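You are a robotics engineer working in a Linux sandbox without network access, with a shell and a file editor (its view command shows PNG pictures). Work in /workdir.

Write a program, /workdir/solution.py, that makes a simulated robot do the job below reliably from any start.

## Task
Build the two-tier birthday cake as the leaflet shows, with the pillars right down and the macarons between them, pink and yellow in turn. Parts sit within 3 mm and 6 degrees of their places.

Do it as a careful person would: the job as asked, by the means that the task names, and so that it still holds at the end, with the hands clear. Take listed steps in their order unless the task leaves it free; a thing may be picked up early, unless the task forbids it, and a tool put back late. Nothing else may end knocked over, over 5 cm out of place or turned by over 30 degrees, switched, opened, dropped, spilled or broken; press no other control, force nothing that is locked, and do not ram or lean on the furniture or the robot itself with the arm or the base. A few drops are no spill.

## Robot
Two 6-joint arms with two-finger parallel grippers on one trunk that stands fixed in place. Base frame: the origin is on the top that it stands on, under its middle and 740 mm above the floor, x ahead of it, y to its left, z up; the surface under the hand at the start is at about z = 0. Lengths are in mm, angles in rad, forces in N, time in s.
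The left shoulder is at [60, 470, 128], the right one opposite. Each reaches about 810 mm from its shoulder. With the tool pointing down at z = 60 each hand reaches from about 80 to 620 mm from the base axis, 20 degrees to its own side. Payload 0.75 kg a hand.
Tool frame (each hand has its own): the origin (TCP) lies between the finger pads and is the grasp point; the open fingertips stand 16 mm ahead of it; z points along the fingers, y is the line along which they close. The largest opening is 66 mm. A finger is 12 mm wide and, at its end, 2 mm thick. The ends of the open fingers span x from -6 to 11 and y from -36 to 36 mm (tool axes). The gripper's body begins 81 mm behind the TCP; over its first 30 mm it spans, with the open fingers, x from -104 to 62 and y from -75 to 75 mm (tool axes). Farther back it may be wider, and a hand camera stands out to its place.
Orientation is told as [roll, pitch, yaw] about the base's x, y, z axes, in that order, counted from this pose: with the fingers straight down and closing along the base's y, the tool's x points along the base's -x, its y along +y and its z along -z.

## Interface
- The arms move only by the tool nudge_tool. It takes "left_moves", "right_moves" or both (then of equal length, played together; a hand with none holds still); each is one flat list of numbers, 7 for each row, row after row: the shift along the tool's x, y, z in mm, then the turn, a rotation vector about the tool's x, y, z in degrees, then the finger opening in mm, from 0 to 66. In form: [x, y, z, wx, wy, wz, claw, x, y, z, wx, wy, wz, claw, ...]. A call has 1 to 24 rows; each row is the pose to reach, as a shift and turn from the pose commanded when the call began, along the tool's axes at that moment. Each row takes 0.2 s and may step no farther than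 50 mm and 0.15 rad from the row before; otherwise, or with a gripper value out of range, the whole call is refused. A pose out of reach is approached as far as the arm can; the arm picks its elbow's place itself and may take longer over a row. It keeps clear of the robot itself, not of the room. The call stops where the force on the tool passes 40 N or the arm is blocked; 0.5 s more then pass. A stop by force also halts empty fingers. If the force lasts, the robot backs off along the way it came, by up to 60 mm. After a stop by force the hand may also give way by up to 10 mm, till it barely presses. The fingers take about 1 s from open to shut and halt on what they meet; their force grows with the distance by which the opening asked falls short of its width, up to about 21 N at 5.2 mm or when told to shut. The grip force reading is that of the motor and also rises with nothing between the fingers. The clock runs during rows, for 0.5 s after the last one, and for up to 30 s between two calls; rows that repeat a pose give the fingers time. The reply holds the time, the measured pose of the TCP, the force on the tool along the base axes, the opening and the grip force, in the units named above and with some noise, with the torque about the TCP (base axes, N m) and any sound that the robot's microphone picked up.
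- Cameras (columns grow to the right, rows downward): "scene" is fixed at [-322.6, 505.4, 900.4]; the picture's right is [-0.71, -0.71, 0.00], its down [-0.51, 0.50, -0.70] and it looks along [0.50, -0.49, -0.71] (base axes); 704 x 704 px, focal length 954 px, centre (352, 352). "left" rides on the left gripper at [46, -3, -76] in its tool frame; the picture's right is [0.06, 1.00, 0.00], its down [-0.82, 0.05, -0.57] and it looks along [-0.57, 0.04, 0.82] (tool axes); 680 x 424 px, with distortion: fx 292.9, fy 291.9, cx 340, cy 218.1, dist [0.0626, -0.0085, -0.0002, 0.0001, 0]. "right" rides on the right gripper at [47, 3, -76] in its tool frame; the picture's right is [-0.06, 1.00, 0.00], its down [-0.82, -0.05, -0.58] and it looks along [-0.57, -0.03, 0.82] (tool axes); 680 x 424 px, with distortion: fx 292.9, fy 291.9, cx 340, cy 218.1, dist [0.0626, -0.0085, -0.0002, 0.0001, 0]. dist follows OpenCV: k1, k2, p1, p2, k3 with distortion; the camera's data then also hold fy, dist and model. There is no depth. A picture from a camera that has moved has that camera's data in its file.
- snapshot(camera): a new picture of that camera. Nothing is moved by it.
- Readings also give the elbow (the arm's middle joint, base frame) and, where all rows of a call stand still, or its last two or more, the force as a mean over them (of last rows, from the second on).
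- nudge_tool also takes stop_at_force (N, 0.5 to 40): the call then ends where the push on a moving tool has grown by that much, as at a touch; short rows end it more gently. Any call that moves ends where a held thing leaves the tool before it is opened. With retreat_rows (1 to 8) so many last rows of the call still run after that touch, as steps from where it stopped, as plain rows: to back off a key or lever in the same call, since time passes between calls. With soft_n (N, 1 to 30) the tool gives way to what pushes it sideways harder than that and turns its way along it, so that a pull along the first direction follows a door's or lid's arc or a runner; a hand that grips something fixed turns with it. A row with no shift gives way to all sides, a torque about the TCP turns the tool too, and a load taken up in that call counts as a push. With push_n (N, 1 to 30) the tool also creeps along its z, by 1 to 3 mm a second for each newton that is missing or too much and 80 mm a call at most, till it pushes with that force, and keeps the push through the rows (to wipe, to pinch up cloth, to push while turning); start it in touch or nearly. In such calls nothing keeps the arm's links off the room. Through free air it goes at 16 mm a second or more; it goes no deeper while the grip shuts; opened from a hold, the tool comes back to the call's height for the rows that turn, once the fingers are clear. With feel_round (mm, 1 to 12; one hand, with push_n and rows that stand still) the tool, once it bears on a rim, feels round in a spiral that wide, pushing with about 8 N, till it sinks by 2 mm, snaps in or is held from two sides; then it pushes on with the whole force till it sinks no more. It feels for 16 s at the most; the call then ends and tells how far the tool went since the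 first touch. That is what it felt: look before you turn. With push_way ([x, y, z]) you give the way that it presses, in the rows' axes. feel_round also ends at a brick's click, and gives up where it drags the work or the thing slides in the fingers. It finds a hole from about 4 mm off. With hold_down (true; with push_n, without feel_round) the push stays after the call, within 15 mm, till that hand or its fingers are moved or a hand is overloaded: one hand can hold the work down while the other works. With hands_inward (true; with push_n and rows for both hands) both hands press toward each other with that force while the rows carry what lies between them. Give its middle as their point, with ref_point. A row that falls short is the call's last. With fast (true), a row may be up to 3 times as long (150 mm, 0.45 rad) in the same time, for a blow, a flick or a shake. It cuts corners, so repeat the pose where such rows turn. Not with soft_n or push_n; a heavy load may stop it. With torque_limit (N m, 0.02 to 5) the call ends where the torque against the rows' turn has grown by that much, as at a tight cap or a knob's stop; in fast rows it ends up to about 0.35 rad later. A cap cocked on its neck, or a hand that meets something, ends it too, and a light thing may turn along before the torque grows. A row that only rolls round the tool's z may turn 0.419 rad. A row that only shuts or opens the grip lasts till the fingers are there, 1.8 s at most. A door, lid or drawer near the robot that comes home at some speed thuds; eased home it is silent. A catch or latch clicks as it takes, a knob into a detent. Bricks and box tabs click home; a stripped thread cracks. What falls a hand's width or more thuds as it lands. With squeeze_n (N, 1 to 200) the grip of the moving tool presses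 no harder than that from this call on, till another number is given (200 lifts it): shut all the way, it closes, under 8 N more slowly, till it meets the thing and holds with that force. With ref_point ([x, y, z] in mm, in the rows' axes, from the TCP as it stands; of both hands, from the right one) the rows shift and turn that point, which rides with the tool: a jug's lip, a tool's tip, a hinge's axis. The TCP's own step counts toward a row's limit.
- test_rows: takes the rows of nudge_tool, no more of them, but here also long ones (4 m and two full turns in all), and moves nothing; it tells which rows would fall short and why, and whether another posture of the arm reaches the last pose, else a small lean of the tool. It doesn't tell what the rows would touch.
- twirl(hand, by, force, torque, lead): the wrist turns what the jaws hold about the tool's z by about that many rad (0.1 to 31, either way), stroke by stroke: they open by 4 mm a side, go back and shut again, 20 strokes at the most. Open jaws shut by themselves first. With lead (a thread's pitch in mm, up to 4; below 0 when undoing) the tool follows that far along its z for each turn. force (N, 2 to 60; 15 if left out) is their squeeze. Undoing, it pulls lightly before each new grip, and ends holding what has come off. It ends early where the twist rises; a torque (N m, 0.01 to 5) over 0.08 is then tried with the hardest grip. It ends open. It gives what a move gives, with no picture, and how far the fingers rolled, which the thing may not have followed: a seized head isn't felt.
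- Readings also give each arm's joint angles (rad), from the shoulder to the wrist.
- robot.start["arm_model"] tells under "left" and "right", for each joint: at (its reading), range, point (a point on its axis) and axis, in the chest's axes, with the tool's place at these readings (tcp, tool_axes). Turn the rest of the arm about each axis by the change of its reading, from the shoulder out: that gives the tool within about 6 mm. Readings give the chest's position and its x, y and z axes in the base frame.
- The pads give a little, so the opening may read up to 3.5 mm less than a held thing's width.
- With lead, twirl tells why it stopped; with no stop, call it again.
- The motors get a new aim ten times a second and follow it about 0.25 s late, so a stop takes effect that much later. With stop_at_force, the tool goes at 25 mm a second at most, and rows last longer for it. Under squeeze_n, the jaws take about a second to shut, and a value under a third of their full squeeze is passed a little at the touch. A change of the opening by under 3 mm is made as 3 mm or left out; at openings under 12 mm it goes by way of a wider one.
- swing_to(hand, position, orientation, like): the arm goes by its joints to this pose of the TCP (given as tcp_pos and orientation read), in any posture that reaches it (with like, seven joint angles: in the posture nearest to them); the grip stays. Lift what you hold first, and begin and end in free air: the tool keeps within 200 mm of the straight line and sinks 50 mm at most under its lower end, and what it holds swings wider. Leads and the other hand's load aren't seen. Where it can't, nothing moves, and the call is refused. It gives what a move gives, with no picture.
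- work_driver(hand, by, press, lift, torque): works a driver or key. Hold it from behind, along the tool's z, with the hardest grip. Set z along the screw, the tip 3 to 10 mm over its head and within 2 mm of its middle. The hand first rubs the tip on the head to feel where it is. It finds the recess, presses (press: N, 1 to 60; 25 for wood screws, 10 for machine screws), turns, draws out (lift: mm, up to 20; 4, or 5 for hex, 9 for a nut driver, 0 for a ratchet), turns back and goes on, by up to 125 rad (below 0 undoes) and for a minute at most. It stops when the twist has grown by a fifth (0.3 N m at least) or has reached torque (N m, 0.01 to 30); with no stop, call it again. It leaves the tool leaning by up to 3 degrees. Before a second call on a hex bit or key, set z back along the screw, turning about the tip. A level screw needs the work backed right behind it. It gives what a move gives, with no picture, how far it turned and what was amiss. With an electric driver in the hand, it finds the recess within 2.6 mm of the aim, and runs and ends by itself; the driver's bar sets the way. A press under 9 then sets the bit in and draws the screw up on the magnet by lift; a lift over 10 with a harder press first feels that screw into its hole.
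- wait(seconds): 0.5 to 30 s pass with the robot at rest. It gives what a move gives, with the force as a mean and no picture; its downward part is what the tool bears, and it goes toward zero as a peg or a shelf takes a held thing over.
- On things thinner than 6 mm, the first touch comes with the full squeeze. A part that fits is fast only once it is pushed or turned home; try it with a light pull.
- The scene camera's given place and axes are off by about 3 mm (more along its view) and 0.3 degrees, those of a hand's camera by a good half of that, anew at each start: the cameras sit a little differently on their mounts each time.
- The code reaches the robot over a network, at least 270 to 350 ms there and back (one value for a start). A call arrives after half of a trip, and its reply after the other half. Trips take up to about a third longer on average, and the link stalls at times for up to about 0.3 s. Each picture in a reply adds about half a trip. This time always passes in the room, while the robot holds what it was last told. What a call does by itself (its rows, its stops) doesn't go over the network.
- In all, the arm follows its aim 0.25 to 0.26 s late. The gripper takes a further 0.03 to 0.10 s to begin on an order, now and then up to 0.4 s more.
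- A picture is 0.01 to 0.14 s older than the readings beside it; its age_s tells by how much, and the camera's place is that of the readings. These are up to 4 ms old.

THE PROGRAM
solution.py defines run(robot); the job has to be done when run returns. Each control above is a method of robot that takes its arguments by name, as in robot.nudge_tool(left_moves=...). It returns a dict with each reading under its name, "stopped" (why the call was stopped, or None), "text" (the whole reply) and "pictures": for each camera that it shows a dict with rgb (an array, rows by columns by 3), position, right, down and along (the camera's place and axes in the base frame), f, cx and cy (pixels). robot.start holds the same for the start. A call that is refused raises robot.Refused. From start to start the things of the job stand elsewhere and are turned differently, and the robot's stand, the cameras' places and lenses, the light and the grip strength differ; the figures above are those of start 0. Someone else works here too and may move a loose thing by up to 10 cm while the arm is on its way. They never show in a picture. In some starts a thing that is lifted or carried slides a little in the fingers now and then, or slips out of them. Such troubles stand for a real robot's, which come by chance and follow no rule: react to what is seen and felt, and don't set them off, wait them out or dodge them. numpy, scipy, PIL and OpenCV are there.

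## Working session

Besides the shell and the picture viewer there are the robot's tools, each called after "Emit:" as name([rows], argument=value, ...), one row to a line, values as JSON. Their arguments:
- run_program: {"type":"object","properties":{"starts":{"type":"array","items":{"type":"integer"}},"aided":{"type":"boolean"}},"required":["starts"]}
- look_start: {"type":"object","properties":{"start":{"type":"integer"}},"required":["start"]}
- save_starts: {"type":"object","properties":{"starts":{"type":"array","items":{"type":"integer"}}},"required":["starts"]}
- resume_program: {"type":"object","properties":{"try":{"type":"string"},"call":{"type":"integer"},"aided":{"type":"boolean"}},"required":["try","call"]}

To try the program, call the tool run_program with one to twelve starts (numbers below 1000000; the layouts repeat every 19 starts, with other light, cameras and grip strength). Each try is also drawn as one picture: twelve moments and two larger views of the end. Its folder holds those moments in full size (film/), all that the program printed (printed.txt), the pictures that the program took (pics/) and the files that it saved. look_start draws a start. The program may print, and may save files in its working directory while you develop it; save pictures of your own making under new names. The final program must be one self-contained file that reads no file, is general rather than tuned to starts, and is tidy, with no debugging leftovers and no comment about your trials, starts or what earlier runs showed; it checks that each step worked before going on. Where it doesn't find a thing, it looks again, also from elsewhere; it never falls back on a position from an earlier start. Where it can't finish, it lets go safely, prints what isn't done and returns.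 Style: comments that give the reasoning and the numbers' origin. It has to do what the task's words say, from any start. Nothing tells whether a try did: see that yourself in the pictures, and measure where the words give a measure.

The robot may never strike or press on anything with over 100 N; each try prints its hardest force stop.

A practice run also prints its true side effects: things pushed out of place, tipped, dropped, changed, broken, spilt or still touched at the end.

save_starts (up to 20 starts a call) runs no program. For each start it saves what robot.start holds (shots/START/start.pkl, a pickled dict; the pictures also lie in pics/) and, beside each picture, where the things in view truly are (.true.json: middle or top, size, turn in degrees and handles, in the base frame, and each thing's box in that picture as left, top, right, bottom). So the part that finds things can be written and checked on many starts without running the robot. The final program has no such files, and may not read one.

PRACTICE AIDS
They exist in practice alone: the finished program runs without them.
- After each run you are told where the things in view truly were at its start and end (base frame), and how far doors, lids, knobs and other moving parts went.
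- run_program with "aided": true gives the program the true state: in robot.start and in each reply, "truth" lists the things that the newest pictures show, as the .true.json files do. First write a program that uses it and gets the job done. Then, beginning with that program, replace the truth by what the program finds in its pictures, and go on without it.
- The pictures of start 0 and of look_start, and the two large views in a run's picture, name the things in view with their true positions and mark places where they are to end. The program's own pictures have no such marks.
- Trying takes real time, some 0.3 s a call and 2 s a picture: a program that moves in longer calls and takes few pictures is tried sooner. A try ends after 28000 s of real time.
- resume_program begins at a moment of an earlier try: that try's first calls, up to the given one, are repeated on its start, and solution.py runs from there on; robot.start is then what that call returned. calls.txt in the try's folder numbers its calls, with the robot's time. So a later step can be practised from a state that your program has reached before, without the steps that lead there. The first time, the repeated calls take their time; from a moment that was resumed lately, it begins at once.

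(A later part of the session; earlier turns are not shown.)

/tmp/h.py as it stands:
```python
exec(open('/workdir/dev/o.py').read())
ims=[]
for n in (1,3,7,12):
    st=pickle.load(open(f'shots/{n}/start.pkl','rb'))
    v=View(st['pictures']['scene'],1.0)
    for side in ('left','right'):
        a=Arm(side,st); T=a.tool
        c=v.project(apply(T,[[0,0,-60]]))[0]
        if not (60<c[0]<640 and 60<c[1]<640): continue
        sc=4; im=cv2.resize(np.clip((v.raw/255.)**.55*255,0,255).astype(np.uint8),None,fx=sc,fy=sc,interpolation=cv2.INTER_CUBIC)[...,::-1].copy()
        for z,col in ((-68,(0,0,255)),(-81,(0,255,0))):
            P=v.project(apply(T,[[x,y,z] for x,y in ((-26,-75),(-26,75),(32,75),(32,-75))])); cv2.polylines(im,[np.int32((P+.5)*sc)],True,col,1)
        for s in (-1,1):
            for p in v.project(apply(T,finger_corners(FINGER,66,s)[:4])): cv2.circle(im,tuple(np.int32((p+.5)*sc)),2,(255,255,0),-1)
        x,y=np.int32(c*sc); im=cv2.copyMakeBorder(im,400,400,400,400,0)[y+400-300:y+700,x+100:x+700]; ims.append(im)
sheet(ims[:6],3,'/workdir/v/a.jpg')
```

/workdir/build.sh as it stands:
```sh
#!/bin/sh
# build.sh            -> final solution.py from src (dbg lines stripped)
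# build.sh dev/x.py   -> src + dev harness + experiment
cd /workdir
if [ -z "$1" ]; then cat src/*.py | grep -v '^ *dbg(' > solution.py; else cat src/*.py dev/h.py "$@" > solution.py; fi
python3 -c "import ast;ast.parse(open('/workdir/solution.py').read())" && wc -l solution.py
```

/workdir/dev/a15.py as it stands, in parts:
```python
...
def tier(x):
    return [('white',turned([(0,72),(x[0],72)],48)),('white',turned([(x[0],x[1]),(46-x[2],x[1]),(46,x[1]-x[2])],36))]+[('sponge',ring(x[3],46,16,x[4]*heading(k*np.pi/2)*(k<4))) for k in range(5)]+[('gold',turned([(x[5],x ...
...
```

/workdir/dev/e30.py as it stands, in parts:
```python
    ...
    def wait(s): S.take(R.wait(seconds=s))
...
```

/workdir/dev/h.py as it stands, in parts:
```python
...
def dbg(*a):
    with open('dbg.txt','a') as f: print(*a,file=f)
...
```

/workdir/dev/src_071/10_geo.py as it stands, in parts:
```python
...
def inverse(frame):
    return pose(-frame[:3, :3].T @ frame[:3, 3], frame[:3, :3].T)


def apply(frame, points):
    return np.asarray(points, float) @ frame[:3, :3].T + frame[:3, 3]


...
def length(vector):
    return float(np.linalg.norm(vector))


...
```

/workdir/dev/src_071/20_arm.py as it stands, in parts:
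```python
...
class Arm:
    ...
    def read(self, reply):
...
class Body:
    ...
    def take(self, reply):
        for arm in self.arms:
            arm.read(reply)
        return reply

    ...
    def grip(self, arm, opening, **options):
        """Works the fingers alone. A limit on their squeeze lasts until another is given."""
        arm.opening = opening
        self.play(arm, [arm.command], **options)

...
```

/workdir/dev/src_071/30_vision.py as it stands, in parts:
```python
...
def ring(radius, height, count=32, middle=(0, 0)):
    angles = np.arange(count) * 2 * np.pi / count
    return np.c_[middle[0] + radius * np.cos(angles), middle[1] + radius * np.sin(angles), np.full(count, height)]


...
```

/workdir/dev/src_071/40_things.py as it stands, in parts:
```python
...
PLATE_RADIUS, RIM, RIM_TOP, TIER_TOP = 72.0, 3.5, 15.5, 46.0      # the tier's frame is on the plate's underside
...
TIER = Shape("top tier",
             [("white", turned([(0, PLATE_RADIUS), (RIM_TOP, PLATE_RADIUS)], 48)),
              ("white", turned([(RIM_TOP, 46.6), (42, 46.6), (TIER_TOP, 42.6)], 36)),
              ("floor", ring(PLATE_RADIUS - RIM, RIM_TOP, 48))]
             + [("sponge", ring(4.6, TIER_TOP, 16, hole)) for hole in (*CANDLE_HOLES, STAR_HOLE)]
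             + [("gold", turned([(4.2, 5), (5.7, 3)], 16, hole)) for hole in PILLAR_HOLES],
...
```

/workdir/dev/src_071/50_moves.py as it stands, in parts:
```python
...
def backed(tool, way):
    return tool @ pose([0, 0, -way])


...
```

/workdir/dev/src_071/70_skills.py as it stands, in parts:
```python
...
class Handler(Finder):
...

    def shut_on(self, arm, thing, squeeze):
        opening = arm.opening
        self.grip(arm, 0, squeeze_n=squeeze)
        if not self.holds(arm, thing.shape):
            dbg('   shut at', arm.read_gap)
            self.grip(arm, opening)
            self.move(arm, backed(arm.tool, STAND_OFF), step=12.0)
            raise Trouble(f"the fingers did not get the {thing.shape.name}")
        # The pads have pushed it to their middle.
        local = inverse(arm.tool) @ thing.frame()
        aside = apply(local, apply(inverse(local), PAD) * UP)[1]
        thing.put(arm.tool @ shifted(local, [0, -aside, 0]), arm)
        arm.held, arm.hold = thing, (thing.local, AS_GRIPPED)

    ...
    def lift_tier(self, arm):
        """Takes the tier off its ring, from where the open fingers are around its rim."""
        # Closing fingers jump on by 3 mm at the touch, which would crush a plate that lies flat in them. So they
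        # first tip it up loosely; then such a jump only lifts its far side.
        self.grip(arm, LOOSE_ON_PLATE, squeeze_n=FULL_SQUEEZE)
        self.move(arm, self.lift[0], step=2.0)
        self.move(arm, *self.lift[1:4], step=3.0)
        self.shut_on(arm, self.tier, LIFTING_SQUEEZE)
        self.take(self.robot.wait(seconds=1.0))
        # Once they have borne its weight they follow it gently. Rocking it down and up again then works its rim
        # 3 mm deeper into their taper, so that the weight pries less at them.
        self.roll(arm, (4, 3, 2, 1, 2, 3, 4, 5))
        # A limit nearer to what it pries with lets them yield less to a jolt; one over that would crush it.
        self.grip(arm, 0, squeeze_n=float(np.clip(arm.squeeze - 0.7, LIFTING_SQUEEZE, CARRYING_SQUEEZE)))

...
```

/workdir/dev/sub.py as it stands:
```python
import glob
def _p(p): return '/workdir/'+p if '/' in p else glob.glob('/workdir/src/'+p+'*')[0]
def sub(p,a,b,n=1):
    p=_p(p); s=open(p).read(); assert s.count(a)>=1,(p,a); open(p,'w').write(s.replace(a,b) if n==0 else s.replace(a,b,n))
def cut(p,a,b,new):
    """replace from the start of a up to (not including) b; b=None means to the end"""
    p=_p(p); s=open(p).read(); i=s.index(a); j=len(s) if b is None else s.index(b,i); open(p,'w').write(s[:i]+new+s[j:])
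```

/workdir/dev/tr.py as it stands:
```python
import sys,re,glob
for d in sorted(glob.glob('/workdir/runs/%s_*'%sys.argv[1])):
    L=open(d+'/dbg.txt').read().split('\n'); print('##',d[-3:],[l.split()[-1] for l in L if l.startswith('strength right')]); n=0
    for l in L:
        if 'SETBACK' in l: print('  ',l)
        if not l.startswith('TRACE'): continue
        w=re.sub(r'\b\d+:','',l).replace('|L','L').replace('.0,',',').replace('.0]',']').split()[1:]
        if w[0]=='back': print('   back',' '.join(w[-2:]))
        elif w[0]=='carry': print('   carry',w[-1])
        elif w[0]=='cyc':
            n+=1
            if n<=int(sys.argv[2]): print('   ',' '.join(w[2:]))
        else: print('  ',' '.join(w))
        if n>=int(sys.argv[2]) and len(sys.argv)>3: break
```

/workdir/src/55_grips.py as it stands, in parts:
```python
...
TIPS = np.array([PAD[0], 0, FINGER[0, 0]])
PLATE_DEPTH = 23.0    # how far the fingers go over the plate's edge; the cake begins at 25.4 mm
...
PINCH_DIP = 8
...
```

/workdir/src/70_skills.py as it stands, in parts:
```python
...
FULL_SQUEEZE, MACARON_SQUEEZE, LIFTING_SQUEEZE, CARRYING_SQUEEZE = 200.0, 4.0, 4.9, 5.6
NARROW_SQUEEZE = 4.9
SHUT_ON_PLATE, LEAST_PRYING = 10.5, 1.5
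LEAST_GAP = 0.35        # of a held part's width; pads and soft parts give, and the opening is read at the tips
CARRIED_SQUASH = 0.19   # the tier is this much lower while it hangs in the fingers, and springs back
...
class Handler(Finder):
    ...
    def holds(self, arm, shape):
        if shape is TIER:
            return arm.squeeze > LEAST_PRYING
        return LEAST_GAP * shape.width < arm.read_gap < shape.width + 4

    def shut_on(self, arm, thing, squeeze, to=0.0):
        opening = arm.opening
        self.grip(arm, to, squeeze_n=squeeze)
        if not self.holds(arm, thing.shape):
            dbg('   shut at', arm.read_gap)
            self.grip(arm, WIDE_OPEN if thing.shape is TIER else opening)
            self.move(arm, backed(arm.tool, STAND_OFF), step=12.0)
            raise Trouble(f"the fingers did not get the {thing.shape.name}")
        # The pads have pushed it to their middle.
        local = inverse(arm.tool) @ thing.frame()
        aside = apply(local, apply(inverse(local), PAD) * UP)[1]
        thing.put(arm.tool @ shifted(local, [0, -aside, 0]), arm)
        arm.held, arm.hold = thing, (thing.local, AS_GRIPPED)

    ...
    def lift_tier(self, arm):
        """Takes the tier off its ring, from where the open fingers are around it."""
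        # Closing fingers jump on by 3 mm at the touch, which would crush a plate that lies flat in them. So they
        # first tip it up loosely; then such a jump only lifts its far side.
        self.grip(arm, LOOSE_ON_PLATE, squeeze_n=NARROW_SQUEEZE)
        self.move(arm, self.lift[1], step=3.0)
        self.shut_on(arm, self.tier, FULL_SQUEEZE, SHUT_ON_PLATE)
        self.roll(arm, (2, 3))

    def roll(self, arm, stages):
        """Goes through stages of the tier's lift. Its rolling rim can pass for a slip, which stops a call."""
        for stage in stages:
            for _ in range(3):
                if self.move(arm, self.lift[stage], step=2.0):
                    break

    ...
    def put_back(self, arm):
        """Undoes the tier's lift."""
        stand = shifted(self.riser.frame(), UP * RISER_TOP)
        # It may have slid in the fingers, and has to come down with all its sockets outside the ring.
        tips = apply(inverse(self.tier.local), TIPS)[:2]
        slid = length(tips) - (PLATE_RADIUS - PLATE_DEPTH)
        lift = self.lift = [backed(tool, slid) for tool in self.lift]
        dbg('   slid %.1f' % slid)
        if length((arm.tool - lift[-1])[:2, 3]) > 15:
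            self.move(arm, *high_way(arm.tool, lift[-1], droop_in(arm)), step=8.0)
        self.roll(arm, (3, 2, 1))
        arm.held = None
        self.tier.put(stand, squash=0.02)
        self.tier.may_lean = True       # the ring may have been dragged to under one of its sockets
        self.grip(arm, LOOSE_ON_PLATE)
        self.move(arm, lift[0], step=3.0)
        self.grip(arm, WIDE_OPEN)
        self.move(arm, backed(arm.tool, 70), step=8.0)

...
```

```bash
cd /workdir && python3 - <<'EOF'
exec(open('/workdir/dev/sub.py').read())
sub('70_','''        self.shut_on(arm, self.tier, FULL_SQUEEZE, SHUT_ON_PLATE)
        self.roll(arm, (2, 3))
''','''        self.shut_on(arm, self.tier, LIFTING_SQUEEZE)
        if SHUT_WAIT: self.take(self.robot.wait(seconds=SHUT_WAIT))
        for stage in (2, 3):
            self.roll(arm, [stage])
            # A limit nearer to what it pries with lets them yield less to a jolt; one over that would crush it.
            self.grip(arm, 0, squeeze_n=float(np.clip(arm.squeeze - 0.5, LIFTING_SQUEEZE, CARRYING_SQUEEZE)))
''')
sub('70_','''SHUT_ON_PLATE, LEAST_PRYING = 10.5, 1.5
''','''SHUT_WAIT = 1.0
''')
sub('70_','''        if shape is TIER:
            return arm.squeeze > LEAST_PRYING
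''','')
sub('70_','''    def shut_on(self, arm, thing, squeeze, to=0.0):''','''    def shut_on(self, arm, thing, squeeze):''')
sub('70_','''self.grip(arm, to, squeeze_n=squeeze)''','''self.grip(arm, 0, squeeze_n=squeeze)''')
sub('70_','''        # It may have slid in the fingers, and has to come down with all its sockets outside the ring.
        tips = apply(inverse(self.tier.local), TIPS)[:2]
        slid = length(tips) - (PLATE_RADIUS - PLATE_DEPTH)
        lift = self.lift = [backed(tool, slid) for tool in self.lift]
        dbg('   slid %.1f' % slid)
''','''        lift = self.lift
        dbg('   slid %.1f' % (length(apply(inverse(self.tier.local), TIPS)[:2]) - (PLATE_RADIUS - PLATE_DEPTH)))
''')
EOF
grep -h "slid" runs/075_*/dbg.txt | tr '\n' ' '; echo; grep -n "def grip" -A22 src/50_moves*; grep -n "TIER_TOP\|RIM_TOP =\|RISER_TOP =\|RIM =" src/40_things* | head; grep -n "holds" src/80_job*
cat > dev/arg.txt <<'EOF'
G['TRIALS']=2; G['LIMIT']=700; G['CARRYING_SQUEEZE']=5.8
G['VARIANT']=lambda start,trial: dict(PLATE_DEPTH=23, LIFTING_SQUEEZE=(5.5,4.9)[(trial+start//4)%2], PINCH_DIP=8)
EOF
./build.sh dev/e39.py
```

```text
   slid 6.5    slid 4.3    slid 2.1    slid 1.4    slid 3.2    slid 1.4    slid 1.6    slid 0.8    slid -1.4    slid 3.6    slid 4.6    slid 8.1    slid 3.7    slid 4.7    slid 2.3    slid 1.1    slid 1.7    slid 1.2    slid 2.7    slid 2.6    slid 1.7    slid 4.3 
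9:RISER_TOP = 50.0
10:PLATE_RADIUS, RIM, RIM_TOP, TIER_TOP = 72.0, 3.5, 15.5, 46.0      # the tier's frame is on the plate's underside
11:STAR_HOLE = np.array([0.0, 0, TIER_TOP])
58:              ("white", turned([(RIM_TOP, 46.6), (42, 46.6), (TIER_TOP, 42.6)], 36)),
60:             + [("sponge", ring(4.6, TIER_TOP, 16, hole)) for hole in (*CANDLE_HOLES, STAR_HOLE)]
62:             [drum(46.6, 0, TIER_TOP), drum(PLATE_RADIUS, -8, RIM_TOP)],
63:             spin=90, spike=8.0, width=RIM_TOP, long=TIER_TOP)
128:            if arm.held and not self.holds(arm, arm.held.shape):
2341 solution.py
```

Emit:
run_program(starts=[100,88,85,113,95,96,84,91,90,112,93,118], aided=true)

```text
start 100: the program ran to its end; ended at 324 s after 138 calls; force stops 0; side effects: none; picture: runs/076_start100/film.png
truly, at the start (base frame, mm): large blue cake middle [223.0, 12.0, 35.0], turned -90.0 degrees; white cake pillar middle [133.0, 321.0, 59.0], turned -60.0 degrees; white cake pillar middle [156.0, 282.0, 59.0], turned -60.0 degrees; white cake pillar middle [179.0, 243.0, 59.0], turned -60.0 degrees; white cake pillar middle [202.0, 204.0, 59.0], turned -60.0 degrees; pink macaron middle [119.0, -168.0, 11.0], turned -81.0 degrees; yellow macaron middle [236.0, -153.0, 11.0], turned 92.0 degrees; pink macaron middle [61.0, -297.0, 11.0], turned -10.0 degrees; yellow macaron middle [289.0, -360.0, 11.0], turned -66.0 degrees; small white cake middle [277.0, -246.0, 69.0], turned -93.0 degrees; red candle middle [283.0, 365.0, 45.0], turned -85.0 degrees; red candle middle [286.0, 326.0, 45.0], turned -85.0 degrees; red candle middle [293.0, 246.0, 45.0], turned -85.0 degrees; red candle middle [297.0, 206.0, 45.0], turned -85.0 degrees; gold star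 topper middle [393.0, 118.0, 6.0], turned -39.0 degrees; cake leaflet middle [544.0, -50.0, 133.0], turned -89.0 degrees
truly, at the end (base frame, mm): large blue cake middle [223.0, 12.0, 35.0], turned -90.0 degrees; white cake pillar middle [133.0, 321.0, 59.0], turned -60.0 degrees; white cake pillar middle [156.0, 282.0, 59.0], turned -60.0 degrees; white cake pillar middle [179.0, 243.0, 59.0], turned -60.0 degrees; white cake pillar middle [202.0, 204.0, 59.0], turned -60.0 degrees; pink macaron middle [119.0, -168.0, 11.0], turned -81.0 degrees; yellow macaron middle [236.0, -153.0, 11.0], turned 92.0 degrees; pink macaron middle [61.0, -297.0, 11.0], turned -10.0 degrees; yellow macaron middle [289.0, -360.0, 11.0], turned -66.0 degrees; small white cake middle [281.0, -237.0, 72.0], turned -95.0 degrees; red candle middle [283.0, 365.0, 45.0], turned -85.0 degrees; red candle middle [286.0, 326.0, 45.0], turned -85.0 degrees; red candle middle [293.0, 246.0, 45.0], turned -85.0 degrees; red candle middle [297.0, 206.0, 45.0], turned -85.0 degrees; gold star topper middle [393.0, 118.0, 6.0], turned -39.0 degrees; candle block middle [290.0, 286.0, 13.0], turned -85.0 degrees

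start 88: the program ran to its end; ended at 324 s after 139 calls; force stops 0; side effects: none; picture: runs/076_start88/film.png
truly, at the start (base frame, mm): large blue cake middle [316.0, -49.0, 35.0], turned -91.0 degrees; white cake pillar middle [148.0, 204.0, 59.0], turned -108.0 degrees; white cake pillar middle [135.0, 161.0, 59.0], turned -108.0 degrees; white cake pillar middle [121.0, 118.0, 59.0], turned -108.0 degrees; white cake pillar middle [107.0, 75.0, 59.0], turned -108.0 degrees; pink macaron middle [190.0, -224.0, 11.0], turned -85.0 degrees; yellow macaron middle [226.0, -297.0, 11.0], turned -102.0 degrees; pink macaron middle [296.0, -384.0, 11.0], turned -87.0 degrees; yellow macaron middle [120.0, -315.0, 11.0], turned -73.0 degrees; small white cake middle [390.0, -312.0, 69.0], turned -89.0 degrees; red candle middle [265.0, 276.0, 45.0], turned -90.0 degrees; red candle middle [265.0, 236.0, 45.0], turned -90.0 degrees; red candle middle [264.0, 156.0, 45.0], turned -90.0 degrees; red candle middle [264.0, 116.0, 45.0], turned -90.0 degrees; gold star topper middle [388.0, 296.0, 6.0], turned 58.0 degrees; candle block middle [265.0, 196.0, 13.0], turned -90.0 degrees
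truly, at the end (base frame, mm): large blue cake middle [316.0, -49.0, 35.0], turned -91.0 degrees; white cake pillar middle [148.0, 204.0, 59.0], turned -108.0 degrees; white cake pillar middle [135.0, 161.0, 59.0], turned -108.0 degrees; white cake pillar middle [121.0, 118.0, 59.0], turned -108.0 degrees; white cake pillar middle [107.0, 75.0, 59.0], turned -108.0 degrees; pink macaron middle [190.0, -224.0, 11.0], turned -85.0 degrees; yellow macaron middle [226.0, -297.0, 11.0], turned -102.0 degrees; pink macaron middle [296.0, -384.0, 11.0], turned -87.0 degrees; yellow macaron middle [120.0, -315.0, 11.0], turned -73.0 degrees; small white cake middle [391.0, -309.0, 69.0], turned -86.0 degrees; red candle middle [265.0, 276.0, 45.0], turned -90.0 degrees; red candle middle [265.0, 236.0, 45.0], turned -90.0 degrees; red candle middle [264.0, 156.0, 45.0], turned -90.0 degrees; red candle middle [264.0, 116.0, 45.0], turned -90.0 degrees; gold star topper middle [388.0, 296.0, 6.0], turned 58.0 degrees; steel riser ring middle [390.0, -312.0, 25.0], turned -89.0 degrees

start 85: the program ran to its end; ended at 319 s after 137 calls; force stops 0; side effects: none; picture: runs/076_start85/film.png
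truly, at the start (base frame, mm): large blue cake middle [350.0, 57.0, 35.0], turned -88.0 degrees; white cake pillar middle [203.0, 370.0, 59.0], turned -80.0 degrees; white cake pillar middle [211.0, 326.0, 59.0], turned -80.0 degrees; white cake pillar middle [219.0, 282.0, 59.0], turned -80.0 degrees; white cake pillar middle [227.0, 238.0, 59.0], turned -80.0 degrees; pink macaron middle [169.0, -30.0, 11.0], turned 86.0 degrees; yellow macaron middle [221.0, -125.0, 11.0], turned -88.0 degrees; pink macaron middle [208.0, -304.0, 11.0], turned -112.0 degrees; yellow macaron middle [346.0, -294.0, 11.0], turned -81.0 degrees; small white cake middle [387.0, -197.0, 69.0], turned -127.0 degrees; red candle middle [358.0, 431.0, 45.0], turned -92.0 degrees; red candle middle [357.0, 391.0, 45.0], turned -92.0 degrees; red candle middle [355.0, 311.0, 45.0], turned -92.0 degrees; red candle middle [353.0, 271.0, 45.0], turned -92.0 degrees; gold star topper middle [475.0, 270.0, 6.0], turned 174.0 degrees; candle block middle [356.0, 351.0, 13.0], turned -92.0 degrees
truly, at the end (base frame, mm): large blue cake middle [350.0, 57.0, 35.0], turned -88.0 degrees; white cake pillar middle [203.0, 370.0, 59.0], turned -80.0 degrees; white cake pillar middle [211.0, 326.0, 59.0], turned -80.0 degrees; white cake pillar middle [219.0, 282.0, 59.0], turned -80.0 degrees; white cake pillar middle [227.0, 238.0, 59.0], turned -80.0 degrees; pink macaron middle [169.0, -30.0, 11.0], turned 86.0 degrees; yellow macaron middle [221.0, -125.0, 11.0], turned -88.0 degrees; pink macaron middle [208.0, -304.0, 11.0], turned -112.0 degrees; yellow macaron middle [346.0, -294.0, 11.0], turned -81.0 degrees; small white cake middle [391.0, -189.0, 72.0], turned -128.0 degrees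; red candle middle [358.0, 431.0, 45.0], turned -92.0 degrees; red candle middle [357.0, 391.0, 45.0], turned -92.0 degrees; red candle middle [355.0, 311.0, 45.0], turned -92.0 degrees; red candle middle [353.0, 271.0, 45.0], turned -92.0 degrees; gold star topper middle [475.0, 270.0, 6.0], turned 174.0 degrees; pillar block middle [215.0, 304.0, 18.0], turned -80.0 degrees

start 113: the program ran to its end; ended at 465 s after 189 calls; force stops 0; side effects: none; picture: runs/076_start113/film.png
truly, at the start (base frame, mm): large blue cake middle [189.0, -10.0, 35.0], turned -85.0 degrees; white cake pillar middle [229.0, 348.0, 59.0], turned -95.0 degrees; white cake pillar middle [225.0, 304.0, 59.0], turned -95.0 degrees; white cake pillar middle [221.0, 259.0, 59.0], turned -95.0 degrees; white cake pillar middle [217.0, 214.0, 59.0], turned -95.0 degrees; pink macaron middle [140.0, -175.0, 11.0], turned -99.0 degrees; yellow macaron middle [59.0, -191.0, 11.0], turned -79.0 degrees; pink macaron middle [238.0, -381.0, 11.0], turned -60.0 degrees; yellow macaron middle [134.0, -245.0, 11.0], turned -97.0 degrees; small white cake middle [257.0, -250.0, 69.0], turned -93.0 degrees; red candle middle [310.0, 356.0, 45.0], turned -90.0 degrees; red candle middle [310.0, 316.0, 45.0], turned -90.0 degrees; red candle middle [310.0, 236.0, 45.0], turned -90.0 degrees; red candle middle [310.0, 196.0, 45.0], turned -90.0 degrees; gold star topper middle [94.0, 310.0, 6.0], turned -118.0 degrees; cake leaflet middle [494.0, 95.0, 133.0], turned -93.0 degrees
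truly, at the end (base frame, mm): large blue cake middle [189.0, -10.0, 35.0], turned -85.0 degrees; white cake pillar middle [229.0, 348.0, 59.0], turned -95.0 degrees; white cake pillar middle [225.0, 304.0, 59.0], turned -95.0 degrees; white cake pillar middle [221.0, 259.0, 59.0], turned -95.0 degrees; white cake pillar middle [217.0, 214.0, 59.0], turned -95.0 degrees; pink macaron middle [140.0, -175.0, 11.0], turned -99.0 degrees; yellow macaron middle [59.0, -191.0, 11.0], turned -79.0 degrees; pink macaron middle [238.0, -381.0, 11.0], turned -60.0 degrees; yellow macaron middle [134.0, -245.0, 11.0], turned -97.0 degrees; small white cake middle [249.0, -236.0, 71.0], turned -90.0 degrees; red candle middle [310.0, 356.0, 45.0], turned -90.0 degrees; red candle middle [310.0, 316.0, 45.0], turned -90.0 degrees; red candle middle [310.0, 236.0, 45.0], turned -90.0 degrees; red candle middle [310.0, 196.0, 45.0], turned -90.0 degrees; gold star topper middle [94.0, 310.0, 6.0], turned -118.0 degrees; pillar block middle [223.0, 281.0, 18.0], turned -95.0 degrees

start 95: the program ran to its end; ended at 327 s after 137 calls; force stops 0; side effects: none; picture: runs/076_start95/film.png
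truly, at the start (base frame, mm): large blue cake middle [265.0, -46.0, 35.0], turned -90.0 degrees; white cake pillar middle [96.0, 230.0, 59.0], turned -125.0 degrees; white cake pillar middle [70.0, 193.0, 59.0], turned -125.0 degrees; white cake pillar middle [44.0, 156.0, 59.0], turned -125.0 degrees; pink macaron middle [67.0, -107.0, 11.0], turned -16.0 degrees; yellow macaron middle [204.0, -205.0, 11.0], turned -86.0 degrees; pink macaron middle [261.0, -478.0, 11.0], turned -76.0 degrees; yellow macaron middle [214.0, -386.0, 11.0], turned 76.0 degrees; small white cake middle [299.0, -274.0, 69.0], turned -106.0 degrees; red candle middle [327.0, 275.0, 45.0], turned -64.0 degrees; red candle middle [345.0, 239.0, 45.0], turned -64.0 degrees; red candle middle [380.0, 167.0, 45.0], turned -64.0 degrees; red candle middle [398.0, 131.0, 45.0], turned -64.0 degrees; gold star topper middle [211.0, 407.0, 6.0], turned 178.0 degrees; steel riser ring middle [299.0, -274.0, 25.0], turned -106.0 degrees; cake leaflet middle [552.0, -142.0, 133.0], turned -93.0 degrees
truly, at the end (base frame, mm): large blue cake middle [265.0, -46.0, 35.0], turned -90.0 degrees; white cake pillar middle [96.0, 230.0, 59.0], turned -125.0 degrees; white cake pillar middle [70.0, 193.0, 59.0], turned -125.0 degrees; white cake pillar middle [44.0, 156.0, 59.0], turned -125.0 degrees; pink macaron middle [67.0, -107.0, 11.0], turned -16.0 degrees; yellow macaron middle [204.0, -205.0, 11.0], turned -86.0 degrees; pink macaron middle [261.0, -478.0, 11.0], turned -76.0 degrees; yellow macaron middle [214.0, -386.0, 11.0], turned 76.0 degrees; small white cake middle [304.0, -269.0, 72.0], turned -106.0 degrees; red candle middle [327.0, 275.0, 45.0], turned -64.0 degrees; red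 candle middle [345.0, 239.0, 45.0], turned -64.0 degrees; red candle middle [380.0, 167.0, 45.0], turned -64.0 degrees; red candle middle [398.0, 131.0, 45.0], turned -64.0 degrees; gold star topper middle [211.0, 407.0, 6.0], turned 178.0 degrees; steel riser ring middle [299.0, -274.0, 25.0], turned -106.0 degrees; candle block middle [363.0, 203.0, 13.0], turned -64.0 degrees

start 96: the program ran to its end; ended at 330 s after 139 calls; force stops 0; side effects: none; picture: runs/076_start96/film.png
truly, at the start (base frame, mm): large blue cake middle [299.0, 59.0, 35.0], turned -92.0 degrees; white cake pillar middle [221.0, 380.0, 59.0], turned -100.0 degrees; white cake pillar middle [213.0, 336.0, 59.0], turned -100.0 degrees; white cake pillar middle [205.0, 291.0, 59.0], turned -100.0 degrees; white cake pillar middle [197.0, 247.0, 59.0], turned -100.0 degrees; pink macaron middle [351.0, -106.0, 11.0], turned -82.0 degrees; yellow macaron middle [178.0, -178.0, 11.0], turned -75.0 degrees; pink macaron middle [144.0, -273.0, 11.0], turned -129.0 degrees; yellow macaron middle [207.0, -266.0, 11.0], turned -84.0 degrees; small white cake middle [356.0, -193.0, 69.0], turned -102.0 degrees; red candle middle [337.0, 411.0, 45.0], turned -69.0 degrees; red candle middle [352.0, 373.0, 45.0], turned -69.0 degrees; red candle middle [380.0, 298.0, 45.0], turned -69.0 degrees; red candle middle [394.0, 261.0, 45.0], turned -69.0 degrees; gold star topper middle [440.0, 256.0, 6.0], turned -166.0 degrees; candle block middle [366.0, 336.0, 13.0], turned -69.0 degrees
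truly, at the end (base frame, mm): large blue cake middle [299.0, 59.0, 35.0], turned -92.0 degrees; white cake pillar middle [221.0, 380.0, 59.0], turned -100.0 degrees; white cake pillar middle [213.0, 336.0, 59.0], turned -100.0 degrees; white cake pillar middle [205.0, 291.0, 59.0], turned -100.0 degrees; white cake pillar middle [197.0, 247.0, 59.0], turned -100.0 degrees; pink macaron middle [351.0, -106.0, 11.0], turned -82.0 degrees; yellow macaron middle [178.0, -178.0, 11.0], turned -75.0 degrees; pink macaron middle [144.0, -273.0, 11.0], turned -129.0 degrees; yellow macaron middle [207.0, -266.0, 11.0], turned -84.0 degrees; small white cake middle [359.0, -190.0, 69.0], turned -105.0 degrees; red candle middle [337.0, 411.0, 45.0], turned -69.0 degrees; red candle middle [352.0, 373.0, 45.0], turned -69.0 degrees; red candle middle [380.0, 298.0, 45.0], turned -69.0 degrees; red candle middle [394.0, 261.0, 45.0], turned -69.0 degrees; gold star topper middle [440.0, 256.0, 6.0], turned -166.0 degrees; pillar block middle [209.0, 314.0, 18.0], turned -100.0 degrees

start 84: the program ran to its end; ended at 313 s after 137 calls; force stops 0; side effects: none; picture: runs/076_start84/film.png
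truly, at the start (base frame, mm): large blue cake middle [310.0, 0.0, 35.0], turned -90.0 degrees; white cake pillar middle [169.0, 345.0, 59.0], turned -92.0 degrees; white cake pillar middle [168.0, 300.0, 59.0], turned -92.0 degrees; white cake pillar middle [166.0, 255.0, 59.0], turned -92.0 degrees; white cake pillar middle [164.0, 210.0, 59.0], turned -92.0 degrees; pink macaron middle [122.0, -129.0, 11.0], turned -169.0 degrees; yellow macaron middle [159.0, -238.0, 11.0], turned -95.0 degrees; pink macaron middle [119.0, -348.0, 11.0], turned -79.0 degrees; yellow macaron middle [210.0, -335.0, 11.0], turned -124.0 degrees; small white cake middle [329.0, -261.0, 69.0], turned -113.0 degrees; red candle middle [393.0, 324.0, 45.0], turned -117.0 degrees; red candle middle [375.0, 288.0, 45.0], turned -117.0 degrees; red candle middle [339.0, 217.0, 45.0], turned -117.0 degrees; red candle middle [321.0, 181.0, 45.0], turned -117.0 degrees; gold star topper middle [268.0, 311.0, 6.0], turned 163.0 degrees; candle block middle [357.0, 252.0, 13.0], turned -117.0 degrees
truly, at the end (base frame, mm): large blue cake middle [310.0, 0.0, 35.0], turned -90.0 degrees; white cake pillar middle [169.0, 345.0, 59.0], turned -92.0 degrees; white cake pillar middle [168.0, 300.0, 59.0], turned -92.0 degrees; white cake pillar middle [166.0, 255.0, 59.0], turned -92.0 degrees; white cake pillar middle [164.0, 210.0, 59.0], turned -92.0 degrees; pink macaron middle [122.0, -129.0, 11.0], turned -169.0 degrees; yellow macaron middle [159.0, -238.0, 11.0], turned -95.0 degrees; pink macaron middle [119.0, -348.0, 11.0], turned -79.0 degrees; yellow macaron middle [210.0, -335.0, 11.0], turned -124.0 degrees; small white cake middle [330.0, -253.0, 72.0], turned -112.0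 degrees; red candle middle [393.0, 324.0, 45.0], turned -117.0 degrees; red candle middle [375.0, 288.0, 45.0], turned -117.0 degrees; red candle middle [339.0, 217.0, 45.0], turned -117.0 degrees; red candle middle [321.0, 181.0, 45.0], turned -117.0 degrees; gold star topper middle [268.0, 311.0, 6.0], turned 163.0 degrees; steel riser ring middle [329.0, -261.0, 25.0], turned -113.0 degrees

start 91: the program ran to its end; ended at 319 s after 137 calls; force stops 0; side effects: none; picture: runs/076_start91/film.png
truly, at the start (base frame, mm): large blue cake middle [254.0, -12.0, 35.0], turned -85.0 degrees; white cake pillar middle [174.0, 299.0, 59.0], turned -111.0 degrees; white cake pillar middle [158.0, 257.0, 59.0], turned -111.0 degrees; white cake pillar middle [142.0, 215.0, 59.0], turned -111.0 degrees; white cake pillar middle [126.0, 173.0, 59.0], turned -111.0 degrees; pink macaron middle [279.0, -179.0, 11.0], turned -73.0 degrees; yellow macaron middle [228.0, -241.0, 11.0], turned -82.0 degrees; pink macaron middle [345.0, -386.0, 11.0], turned -121.0 degrees; yellow macaron middle [168.0, -234.0, 11.0], turned -90.0 degrees; small white cake middle [384.0, -281.0, 69.0], turned -78.0 degrees; red candle middle [363.0, 306.0, 45.0], turned -64.0 degrees; red candle middle [380.0, 270.0, 45.0], turned -64.0 degrees; red candle middle [415.0, 198.0, 45.0], turned -64.0 degrees; red candle middle [433.0, 162.0, 45.0], turned -64.0 degrees; gold star topper middle [241.0, 415.0, 6.0], turned -135.0 degrees; steel riser ring middle [384.0, -281.0, 25.0], turned -78.0 degrees
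truly, at the end (base frame, mm): large blue cake middle [254.0, -12.0, 35.0], turned -85.0 degrees; white cake pillar middle [174.0, 299.0, 59.0], turned -111.0 degrees; white cake pillar middle [158.0, 257.0, 59.0], turned -111.0 degrees; white cake pillar middle [142.0, 215.0, 59.0], turned -111.0 degrees; white cake pillar middle [126.0, 173.0, 59.0], turned -111.0 degrees; pink macaron middle [279.0, -179.0, 11.0], turned -73.0 degrees; yellow macaron middle [228.0, -241.0, 11.0], turned -82.0 degrees; pink macaron middle [345.0, -386.0, 11.0], turned -121.0 degrees; yellow macaron middle [168.0, -234.0, 11.0], turned -90.0 degrees; small white cake middle [383.0, -278.0, 69.0], turned -77.0 degrees; red candle middle [363.0, 306.0, 45.0], turned -64.0 degrees; red candle middle [380.0, 270.0, 45.0], turned -64.0 degrees; red candle middle [415.0, 198.0, 45.0], turned -64.0 degrees; red candle middle [433.0, 162.0, 45.0], turned -64.0 degrees; gold star topper middle [241.0, 415.0, 6.0], turned -135.0 degrees; steel riser ring middle [384.0, -281.0, 25.0], turned -78.0 degrees

start 90: the program ran to its end; ended at 324 s after 139 calls; force stops 0; side effects: none; picture: runs/076_start90/film.png
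truly, at the start (base frame, mm): large blue cake middle [203.0, -37.0, 35.0], turned -95.0 degrees; white cake pillar middle [157.0, 299.0, 59.0], turned -115.0 degrees; white cake pillar middle [138.0, 258.0, 59.0], turned -115.0 degrees; white cake pillar middle [119.0, 217.0, 59.0], turned -115.0 degrees; white cake pillar middle [100.0, 176.0, 59.0], turned -115.0 degrees; pink macaron middle [-1.0, -113.0, 11.0], turned 38.0 degrees; yellow macaron middle [219.0, -240.0, 11.0], turned -93.0 degrees; pink macaron middle [139.0, -298.0, 11.0], turned -95.0 degrees; yellow macaron middle [62.0, -284.0, 11.0], turned 136.0 degrees; small white cake middle [253.0, -330.0, 69.0], turned -114.0 degrees; red candle middle [255.0, 308.0, 45.0], turned -81.0 degrees; red candle middle [261.0, 269.0, 45.0], turned -75.0 degrees; red candle middle [274.0, 189.0, 45.0], turned -81.0 degrees; red candle middle [280.0, 150.0, 45.0], turned -81.0 degrees; gold star topper middle [342.0, 265.0, 6.0], turned -38.0 degrees; cake leaflet middle [479.0, 13.0, 133.0], turned -98.0 degrees
truly, at the end (base frame, mm): large blue cake middle [203.0, -37.0, 35.0], turned -95.0 degrees; white cake pillar middle [157.0, 299.0, 59.0], turned -115.0 degrees; white cake pillar middle [138.0, 258.0, 59.0], turned -115.0 degrees; white cake pillar middle [119.0, 217.0, 59.0], turned -115.0 degrees; white cake pillar middle [100.0, 176.0, 59.0], turned -115.0 degrees; pink macaron middle [-1.0, -113.0, 11.0], turned 38.0 degrees; yellow macaron middle [219.0, -240.0, 11.0], turned -93.0 degrees; pink macaron middle [139.0, -298.0, 11.0], turned -95.0 degrees; yellow macaron middle [62.0, -284.0, 11.0], turned 136.0 degrees; small white cake middle [254.0, -326.0, 69.0], turned -113.0 degrees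; red candle middle [255.0, 308.0, 45.0], turned -81.0 degrees; red candle middle [261.0, 269.0, 45.0], turned -75.0 degrees; red candle middle [274.0, 189.0, 45.0], turned -81.0 degrees; red candle middle [280.0, 150.0, 45.0], turned -81.0 degrees; gold star topper middle [342.0, 265.0, 6.0], turned -38.0 degrees; steel riser ring middle [253.0, -330.0, 25.0], turned -114.0 degrees

start 112: the program ran to its end; ended at 322 s after 139 calls; force stops 0; side effects: none; picture: runs/076_start112/film.png
truly, at the start (base frame, mm): large blue cake middle [311.0, 50.0, 35.0], turned -105.0 degrees; white cake pillar middle [239.0, 370.0, 59.0], turned -64.0 degrees; white cake pillar middle [259.0, 329.0, 59.0], turned -64.0 degrees; white cake pillar middle [278.0, 289.0, 59.0], turned -64.0 degrees; white cake pillar middle [298.0, 249.0, 59.0], turned -64.0 degrees; pink macaron middle [314.0, -134.0, 11.0], turned -107.0 degrees; yellow macaron middle [186.0, -135.0, 11.0], turned -93.0 degrees; pink macaron middle [199.0, -305.0, 11.0], turned -104.0 degrees; yellow macaron middle [367.0, -302.0, 11.0], turned -73.0 degrees; small white cake middle [437.0, -202.0, 69.0], turned -103.0 degrees; red candle middle [400.0, 390.0, 45.0], turned -90.0 degrees; red candle middle [400.0, 350.0, 45.0], turned -90.0 degrees; red candle middle [400.0, 270.0, 45.0], turned -90.0 degrees; red candle middle [400.0, 230.0, 45.0], turned -90.0 degrees; gold star topper middle [315.0, 476.0, 6.0], turned 84.0 degrees; candle block middle [400.0, 310.0, 13.0], turned -90.0 degrees
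truly, at the end (base frame, mm): large blue cake middle [311.0, 50.0, 35.0], turned -105.0 degrees; white cake pillar middle [239.0, 370.0, 59.0], turned -64.0 degrees; white cake pillar middle [259.0, 329.0, 59.0], turned -64.0 degrees; white cake pillar middle [278.0, 289.0, 59.0], turned -64.0 degrees; white cake pillar middle [298.0, 249.0, 59.0], turned -64.0 degrees; pink macaron middle [314.0, -134.0, 11.0], turned -107.0 degrees; yellow macaron middle [186.0, -135.0, 11.0], turned -93.0 degrees; pink macaron middle [199.0, -305.0, 11.0], turned -104.0 degrees; yellow macaron middle [367.0, -302.0, 11.0], turned -73.0 degrees; small white cake middle [437.0, -199.0, 69.0], turned -102.0 degrees; red candle middle [400.0, 390.0, 45.0], turned -90.0 degrees; red candle middle [400.0, 350.0, 45.0], turned -90.0 degrees; red candle middle [400.0, 270.0, 45.0], turned -90.0 degrees; red candle middle [400.0, 230.0, 45.0], turned -90.0 degrees; gold star topper middle [315.0, 476.0, 6.0], turned 84.0 degrees; pillar block middle [269.0, 309.0, 18.0], turned -64.0 degrees

start 93: the program ran to its end; ended at 314 s after 139 calls; force stops 0; side effects: none; picture: runs/076_start93/film.png
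truly, at the start (base frame, mm): large blue cake middle [311.0, 50.0, 35.0], turned -105.0 degrees; white cake pillar middle [239.0, 370.0, 59.0], turned -64.0 degrees; white cake pillar middle [259.0, 329.0, 59.0], turned -64.0 degrees; white cake pillar middle [278.0, 289.0, 59.0], turned -64.0 degrees; white cake pillar middle [298.0, 248.0, 59.0], turned -64.0 degrees; pink macaron middle [314.0, -134.0, 11.0], turned -107.0 degrees; yellow macaron middle [186.0, -135.0, 11.0], turned -93.0 degrees; pink macaron middle [199.0, -305.0, 11.0], turned -104.0 degrees; yellow macaron middle [367.0, -302.0, 11.0], turned -73.0 degrees; small white cake middle [437.0, -202.0, 69.0], turned -103.0 degrees; red candle middle [400.0, 390.0, 45.0], turned -90.0 degrees; red candle middle [400.0, 350.0, 45.0], turned -90.0 degrees; red candle middle [400.0, 270.0, 45.0], turned -90.0 degrees; red candle middle [400.0, 230.0, 45.0], turned -90.0 degrees; gold star topper middle [315.0, 476.0, 6.0], turned 84.0 degrees; steel riser ring middle [437.0, -202.0, 25.0], turned -103.0 degrees
truly, at the end (base frame, mm): large blue cake middle [311.0, 50.0, 35.0], turned -105.0 degrees; white cake pillar middle [239.0, 370.0, 59.0], turned -64.0 degrees; white cake pillar middle [259.0, 329.0, 59.0], turned -64.0 degrees; white cake pillar middle [278.0, 289.0, 59.0], turned -64.0 degrees; white cake pillar middle [298.0, 248.0, 59.0], turned -64.0 degrees; pink macaron middle [314.0, -134.0, 11.0], turned -107.0 degrees; yellow macaron middle [186.0, -135.0, 11.0], turned -93.0 degrees; pink macaron middle [199.0, -305.0, 11.0], turned -104.0 degrees; yellow macaron middle [367.0, -302.0, 11.0], turned -73.0 degrees; small white cake middle [439.0, -207.0, 69.0], turned -103.0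 degrees; red candle middle [400.0, 390.0, 45.0], turned -90.0 degrees; red candle middle [400.0, 350.0, 45.0], turned -90.0 degrees; red candle middle [400.0, 270.0, 45.0], turned -90.0 degrees; red candle middle [400.0, 230.0, 45.0], turned -90.0 degrees; gold star topper middle [315.0, 476.0, 6.0], turned 84.0 degrees; pillar block middle [269.0, 309.0, 18.0], turned -64.0 degrees

start 118: the program ran to its end; ended at 319 s after 138 calls; force stops 0; side effects: none; picture: runs/076_start118/film.png
truly, at the start (base frame, mm): large blue cake middle [368.0, 6.0, 35.0], turned -96.0 degrees; white cake pillar middle [318.0, 321.0, 59.0], turned -85.0 degrees; white cake pillar middle [321.0, 276.0, 59.0], turned -85.0 degrees; white cake pillar middle [325.0, 232.0, 59.0], turned -85.0 degrees; white cake pillar middle [329.0, 187.0, 59.0], turned -85.0 degrees; pink macaron middle [137.0, -96.0, 11.0], turned -107.0 degrees; yellow macaron middle [203.0, -185.0, 11.0], turned -83.0 degrees; pink macaron middle [381.0, -388.0, 11.0], turned 115.0 degrees; yellow macaron middle [270.0, -257.0, 11.0], turned -82.0 degrees; small white cake middle [370.0, -271.0, 69.0], turned -71.0 degrees; red candle middle [422.0, 332.0, 45.0], turned -82.0 degrees; red candle middle [428.0, 293.0, 45.0], turned -82.0 degrees; red candle middle [439.0, 214.0, 45.0], turned -82.0 degrees; red candle middle [445.0, 174.0, 45.0], turned -82.0 degrees; gold star topper middle [304.0, 435.0, 6.0], turned -116.0 degrees; pillar block middle [323.0, 254.0, 18.0], turned -85.0 degrees
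truly, at the end (base frame, mm): large blue cake middle [368.0, 6.0, 35.0], turned -96.0 degrees; white cake pillar middle [318.0, 321.0, 59.0], turned -85.0 degrees; white cake pillar middle [321.0, 276.0, 59.0], turned -85.0 degrees; white cake pillar middle [325.0, 232.0, 59.0], turned -85.0 degrees; white cake pillar middle [329.0, 187.0, 59.0], turned -85.0 degrees; pink macaron middle [137.0, -96.0, 11.0], turned -107.0 degrees; yellow macaron middle [203.0, -185.0, 11.0], turned -83.0 degrees; pink macaron middle [381.0, -388.0, 11.0], turned 115.0 degrees; yellow macaron middle [270.0, -257.0, 11.0], turned -82.0 degrees; small white cake middle [369.0, -261.0, 72.0], turned -71.0 degrees; red candle middle [422.0, 332.0, 45.0], turned -82.0 degrees; red candle middle [428.0, 293.0, 45.0], turned -82.0 degrees; red candle middle [439.0, 214.0, 45.0], turned -82.0 degrees; red candle middle [445.0, 174.0, 45.0], turned -82.0 degrees; gold star topper middle [304.0, 435.0, 6.0], turned -116.0 degrees; pillar block middle [323.0, 254.0, 18.0], turned -85.0 degrees
```

```bash
cd /workdir && python3 dev/tr.py 076 3 | cut -c1-200; for d in runs/076_*; do echo $d $(grep -h "slid\|seen droop" $d/dbg.txt | cut -c1-32 | tr -s ' ' | tr '\n' ';'); done
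```

```text
## 100 ['24.1']
   pick 23/4.9/8 t7 L4.9 17.6/0.0 17.6/0.8 12.3/4.8 12.0/3.7 12.8/6.4 L5.8 12.8/6.3 12.8/6.4 12.8/6.5
   carry 12.8/6.3
   back 17.8/0.2 17.8/0.3
   pick 23/5.5/8 t9 L4.9 17.4/0.5 17.4/0.4 L5.5 12.9/4.7 12.4/3.3 13.5/6.5 L5.8 13.5/6.3 13.5/6.5 13.5/6.4
   carry 13.5/6.7
   back 17.8/0.2 17.8/0.2
   squash -0.009
## 112 ['25.5']
   pick 23/5.5/8 t7 L4.9 17.6/0.4 17.6/0.5 L5.5 13.4/3.3 12.3/3.3 13.2/5.7 13.2/5.7 13.2/6.1 L5.6 13.2/5.8
   carry 13.2/6.0
   back 18.3/0.6 18.3/0.8
   pick 23/4.9/8 t9 L4.9 17.4/0.5 17.4/0.2 12.8/4.2 12.8/3.4 13.4/5.9 L5.4 13.4/6.4 13.4/5.8 L5.3 13.4/6.1
   carry 13.4/6.4
   back 18.0/0.4 18.0/0.5
   squash -0.002
## 113 ['15.9']
   pick 23/5.5/8 t9 L4.9 18.0/0.5 18.0/0.6 L5.5 13.3/5.3 12.5/3.6 13.6/6.8 L5.8 13.6/6.9 13.6/6.5 13.6/6.7
   trouble L5.8 13.6/6.4 15.9/7.6
   !!! SETBACK 0 the top tier is not held well
   pick 23/4.9/8 t21 L5.8 15.9/7.2 15.7/7.5 15.7/7.5 14.5/4.2 12.5/5.7 18.6/0.5 18.6/0.1 L4.9 20.6/0.9 17.7/0.1 13.6/2.5 12.5/4.0 13.6/5.8 L5.3 13.6/6.6 14.5/5.0 L4.9 14.5/5.5
   trouble L4.9 15.7/4.5
   !!! SETBACK 1 the top tier is not held well
   squash 0.011
## 118 ['26.0']
   pick 23/4.9/8 t8 L4.9 17.4/0.9 17.4/0.1 12.5/3.0 12.5/3.1 13.4/6.4 L5.8 13.4/6.8 13.4/7.3 13.4/7.2
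   carry 14.4/7.9
   back 18.6/0.2 18.6/0.3
   pick 23/5.5/8 t8 L4.9 17.3/0.3 17.3/0.3 L5.5 12.2/5.0 11.8/3.8 12.5/6.3 L5.8 12.5/6.3 12.6/6.9 12.6/6.2
   carry 13.6/8.0
   back 18.6/0.8 18.7/0.2
   squash 0.039
## t84 ['23.0']
   pick 23/4.9/8 t8 L4.9 18.8/1.0 18.8/0.9 12.8/5.4 12.5/3.8 13.3/6.8 L5.8 13.3/6.4 13.3/6.4 13.3/6.9
   carry 13.3/6.7
   back 18.0/0.0 18.0/0.8
   pick 23/5.5/8 t8 L4.9 19.1/0.4 19.1/0.9 L5.5 12.8/5.4 12.5/4.1 13.0/6.0 13.0/6.0 13.3/6.6 L5.8 13.3/6.9
   carry 13.3/6.6
   back 18.0/0.7 18.0/0.5
   squash -0.008
## t85 ['19.9']
   pick 23/4.9/8 t9 L4.9 17.9/0.0 17.9/0.7 13.3/3.2 12.5/4.1 13.3/6.2 L5.7 13.3/6.6 13.3/6.4 L5.8 13.3/6.5
   carry 13.7/6.5
   back 17.9/0.4 17.9/0.7
   pick 23/5.5/8 t9 L4.9 19.5/0.5 19.5/0.3 L5.5 12.9/5.8 12.5/4.0 13.3/6.5 L5.8 13.3/6.5 13.3/7.4 13.3/7.4
   carry 13.3/6.5
   back 17.9/0.4 17.9/0.1
   squash 0.017
## t88 ['24.0']
   pick 23/5.5/8 t7 L4.9 19.4/0.5 19.4/0.8 L5.5 12.9/12.2 12.3/4.1 12.9/6.2 L5.7 12.9/6.5 12.9/6.1 L5.6 12.9/5.7
   carry 12.9/6.5
   back 17.9/0.3 17.9/0.6
   pick 23/4.9/8 t7 L4.9 19.2/0.3 19.2/0.6 12.5/5.0 12.3/4.2 12.9/6.1 L5.6 12.9/6.1 12.9/6.4 L5.8 12.9/5.9
   carry 12.9/6.4
   back 18.6/1.2 18.6/0.1
   squash -0.001
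## t90 ['18.7']
   pick 23/5.5/8 t7 L4.9 18.0/0.5 18.0/0.8 L5.5 13.3/3.6 12.2/4.1 13.0/5.5 13.0/5.8 13.3/5.6 13.3/6.2
   carry 13.3/5.7
   back 17.6/0.4 17.6/0.2
   pick 23/4.9/8 t8 L4.9 18.0/0.1 18.0/0.3 13.0/4.3 12.6/3.1 13.7/6.5 L5.8 13.7/6.0 13.7/5.8 L5.3 13.7/5.1
   carry 13.7/5.5
   back 18.0/0.6 18.0/0.9
   squash -0.006
## t91 ['25.7']
   pick 23/5.5/8 t6 L4.9 17.4/0.3 17.4/0.7 L5.5 12.2/3.8 12.2/3.6 12.8/5.3 12.8/6.4 12.8/6.1 L5.6 12.8/6.1
   carry 12.8/6.3
   back 18.0/0.3 18.0/0.1
   pick 23/4.9/8 t6 L4.9 18.8/0.8 18.8/0.2 13.0/3.6 11.6/5.4 12.2/6.7 L5.8 12.2/6.4 12.2/6.3 12.2/6.9
   carry 12.2/6.3
   back 18.3/0.6 18.3/0.7
   squash 0.013
## t93 ['25.6']
   pick 23/4.9/8 t8 L4.9 28.3/0.2 17.1/0.6 13.2/3.8 12.6/3.4 13.4/6.1 L5.6 13.4/5.5 13.4/5.4 L4.9 13.4/5.5
   carry 13.4/5.6
   back 18.2/0.1 18.2/0.7
   pick 23/5.5/8 t7 L4.9 18.8/0.4 18.8/0.7 L5.5 12.9/6.8 12.3/4.4 12.9/5.9 12.9/5.9 12.9/6.1 L5.6 12.9/6.3
   carry 12.9/5.2
   back 17.9/0.7 17.9/1.1
   squash 0.001
## t95 ['19.6']
   pick 23/4.9/8 t7 L4.9 19.7/1.0 19.7/0.3 13.0/4.5 12.5/3.2 13.0/6.2 L5.7 13.0/6.4 13.0/6.8 L5.8 13.0/6.6
   carry 13.0/6.4
   back 18.7/0.5 18.7/0.6
   pick 23/5.5/8 t6 L4.9 19.7/0.4 19.7/0.3 L5.5 13.0/3.7 11.8/5.5 12.2/7.1 L5.8 12.2/7.9 12.2/7.4 12.2/7.3
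   carry 12.2/7.3
   back 18.2/0.8 18.2/0.3
   squash -0.006
## t96 ['25.0']
   pick 23/5.5/8 t4 L4.9 18.5/0.7 18.5/0.5 L5.5 12.0/5.4 11.8/3.8 11.8/6.9 L5.8 11.8/7.4 11.8/6.9 11.8/7.0
   carry 11.8/6.7
   back 17.9/0.5 17.9/0.6
   pick 23/4.9/8 t6 L4.9 18.8/0.6 18.8/0.2 12.9/4.0 12.0/4.0 12.6/6.4 L5.8 12.6/6.5 12.6/6.9 12.6/7.2
   carry 12.6/6.6
   back 18.5/1.0 18.5/0.9
   squash -0.004
runs/076_start100 seen droop 6.6 squash 0.159 T; slid 2.5; seen droop 8.9 squash 0.168 T; slid 2.8;
runs/076_start112 seen droop 6.7 squash 0.156 T; slid 2.6; seen droop 8.7 squash 0.161 T; slid 3.2;
runs/076_start113 seen droop 9.7 squash 0.169 T; slid 3.0; seen droop 20.6 squash 0.193 ; slid 6.3;
runs/076_start118 seen droop 8.6 squash 0.167 T; slid 2.0; seen droop 7.1 squash 0.190 T; slid 1.0;
runs/076_start84 seen droop 8.5 squash 0.172 T; slid 2.4; seen droop 7.1 squash 0.159 T; slid 2.1;
runs/076_start85 seen droop 9.5 squash 0.175 T; slid 3.3; seen droop 9.2 squash 0.178 T; slid 2.3;
runs/076_start88 seen droop 6.9 squash 0.161 T; slid 1.6; seen droop 7.1 squash 0.159 T; slid 1.8;
runs/076_start90 seen droop 7.2 squash 0.156 T; slid 1.2; seen droop 8.3 squash 0.156 T; slid 1.1;
runs/076_start91 seen droop 5.9 squash 0.158 T; slid 2.8; seen droop 6.1 squash 0.178 T; slid 2.2;
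runs/076_start93 seen droop 7.9 squash 0.158 T; slid 1.0; seen droop 6.4 squash 0.159 T; slid 1.6;
runs/076_start95 seen droop 7.4 squash 0.143 T; slid 1.5; seen droop 5.7 squash 0.157 T; slid 2.0;
runs/076_start96 seen droop 4.2 squash 0.163 T; slid 1.9; seen droop 6.4 squash 0.159 T; slid 1.4;
```

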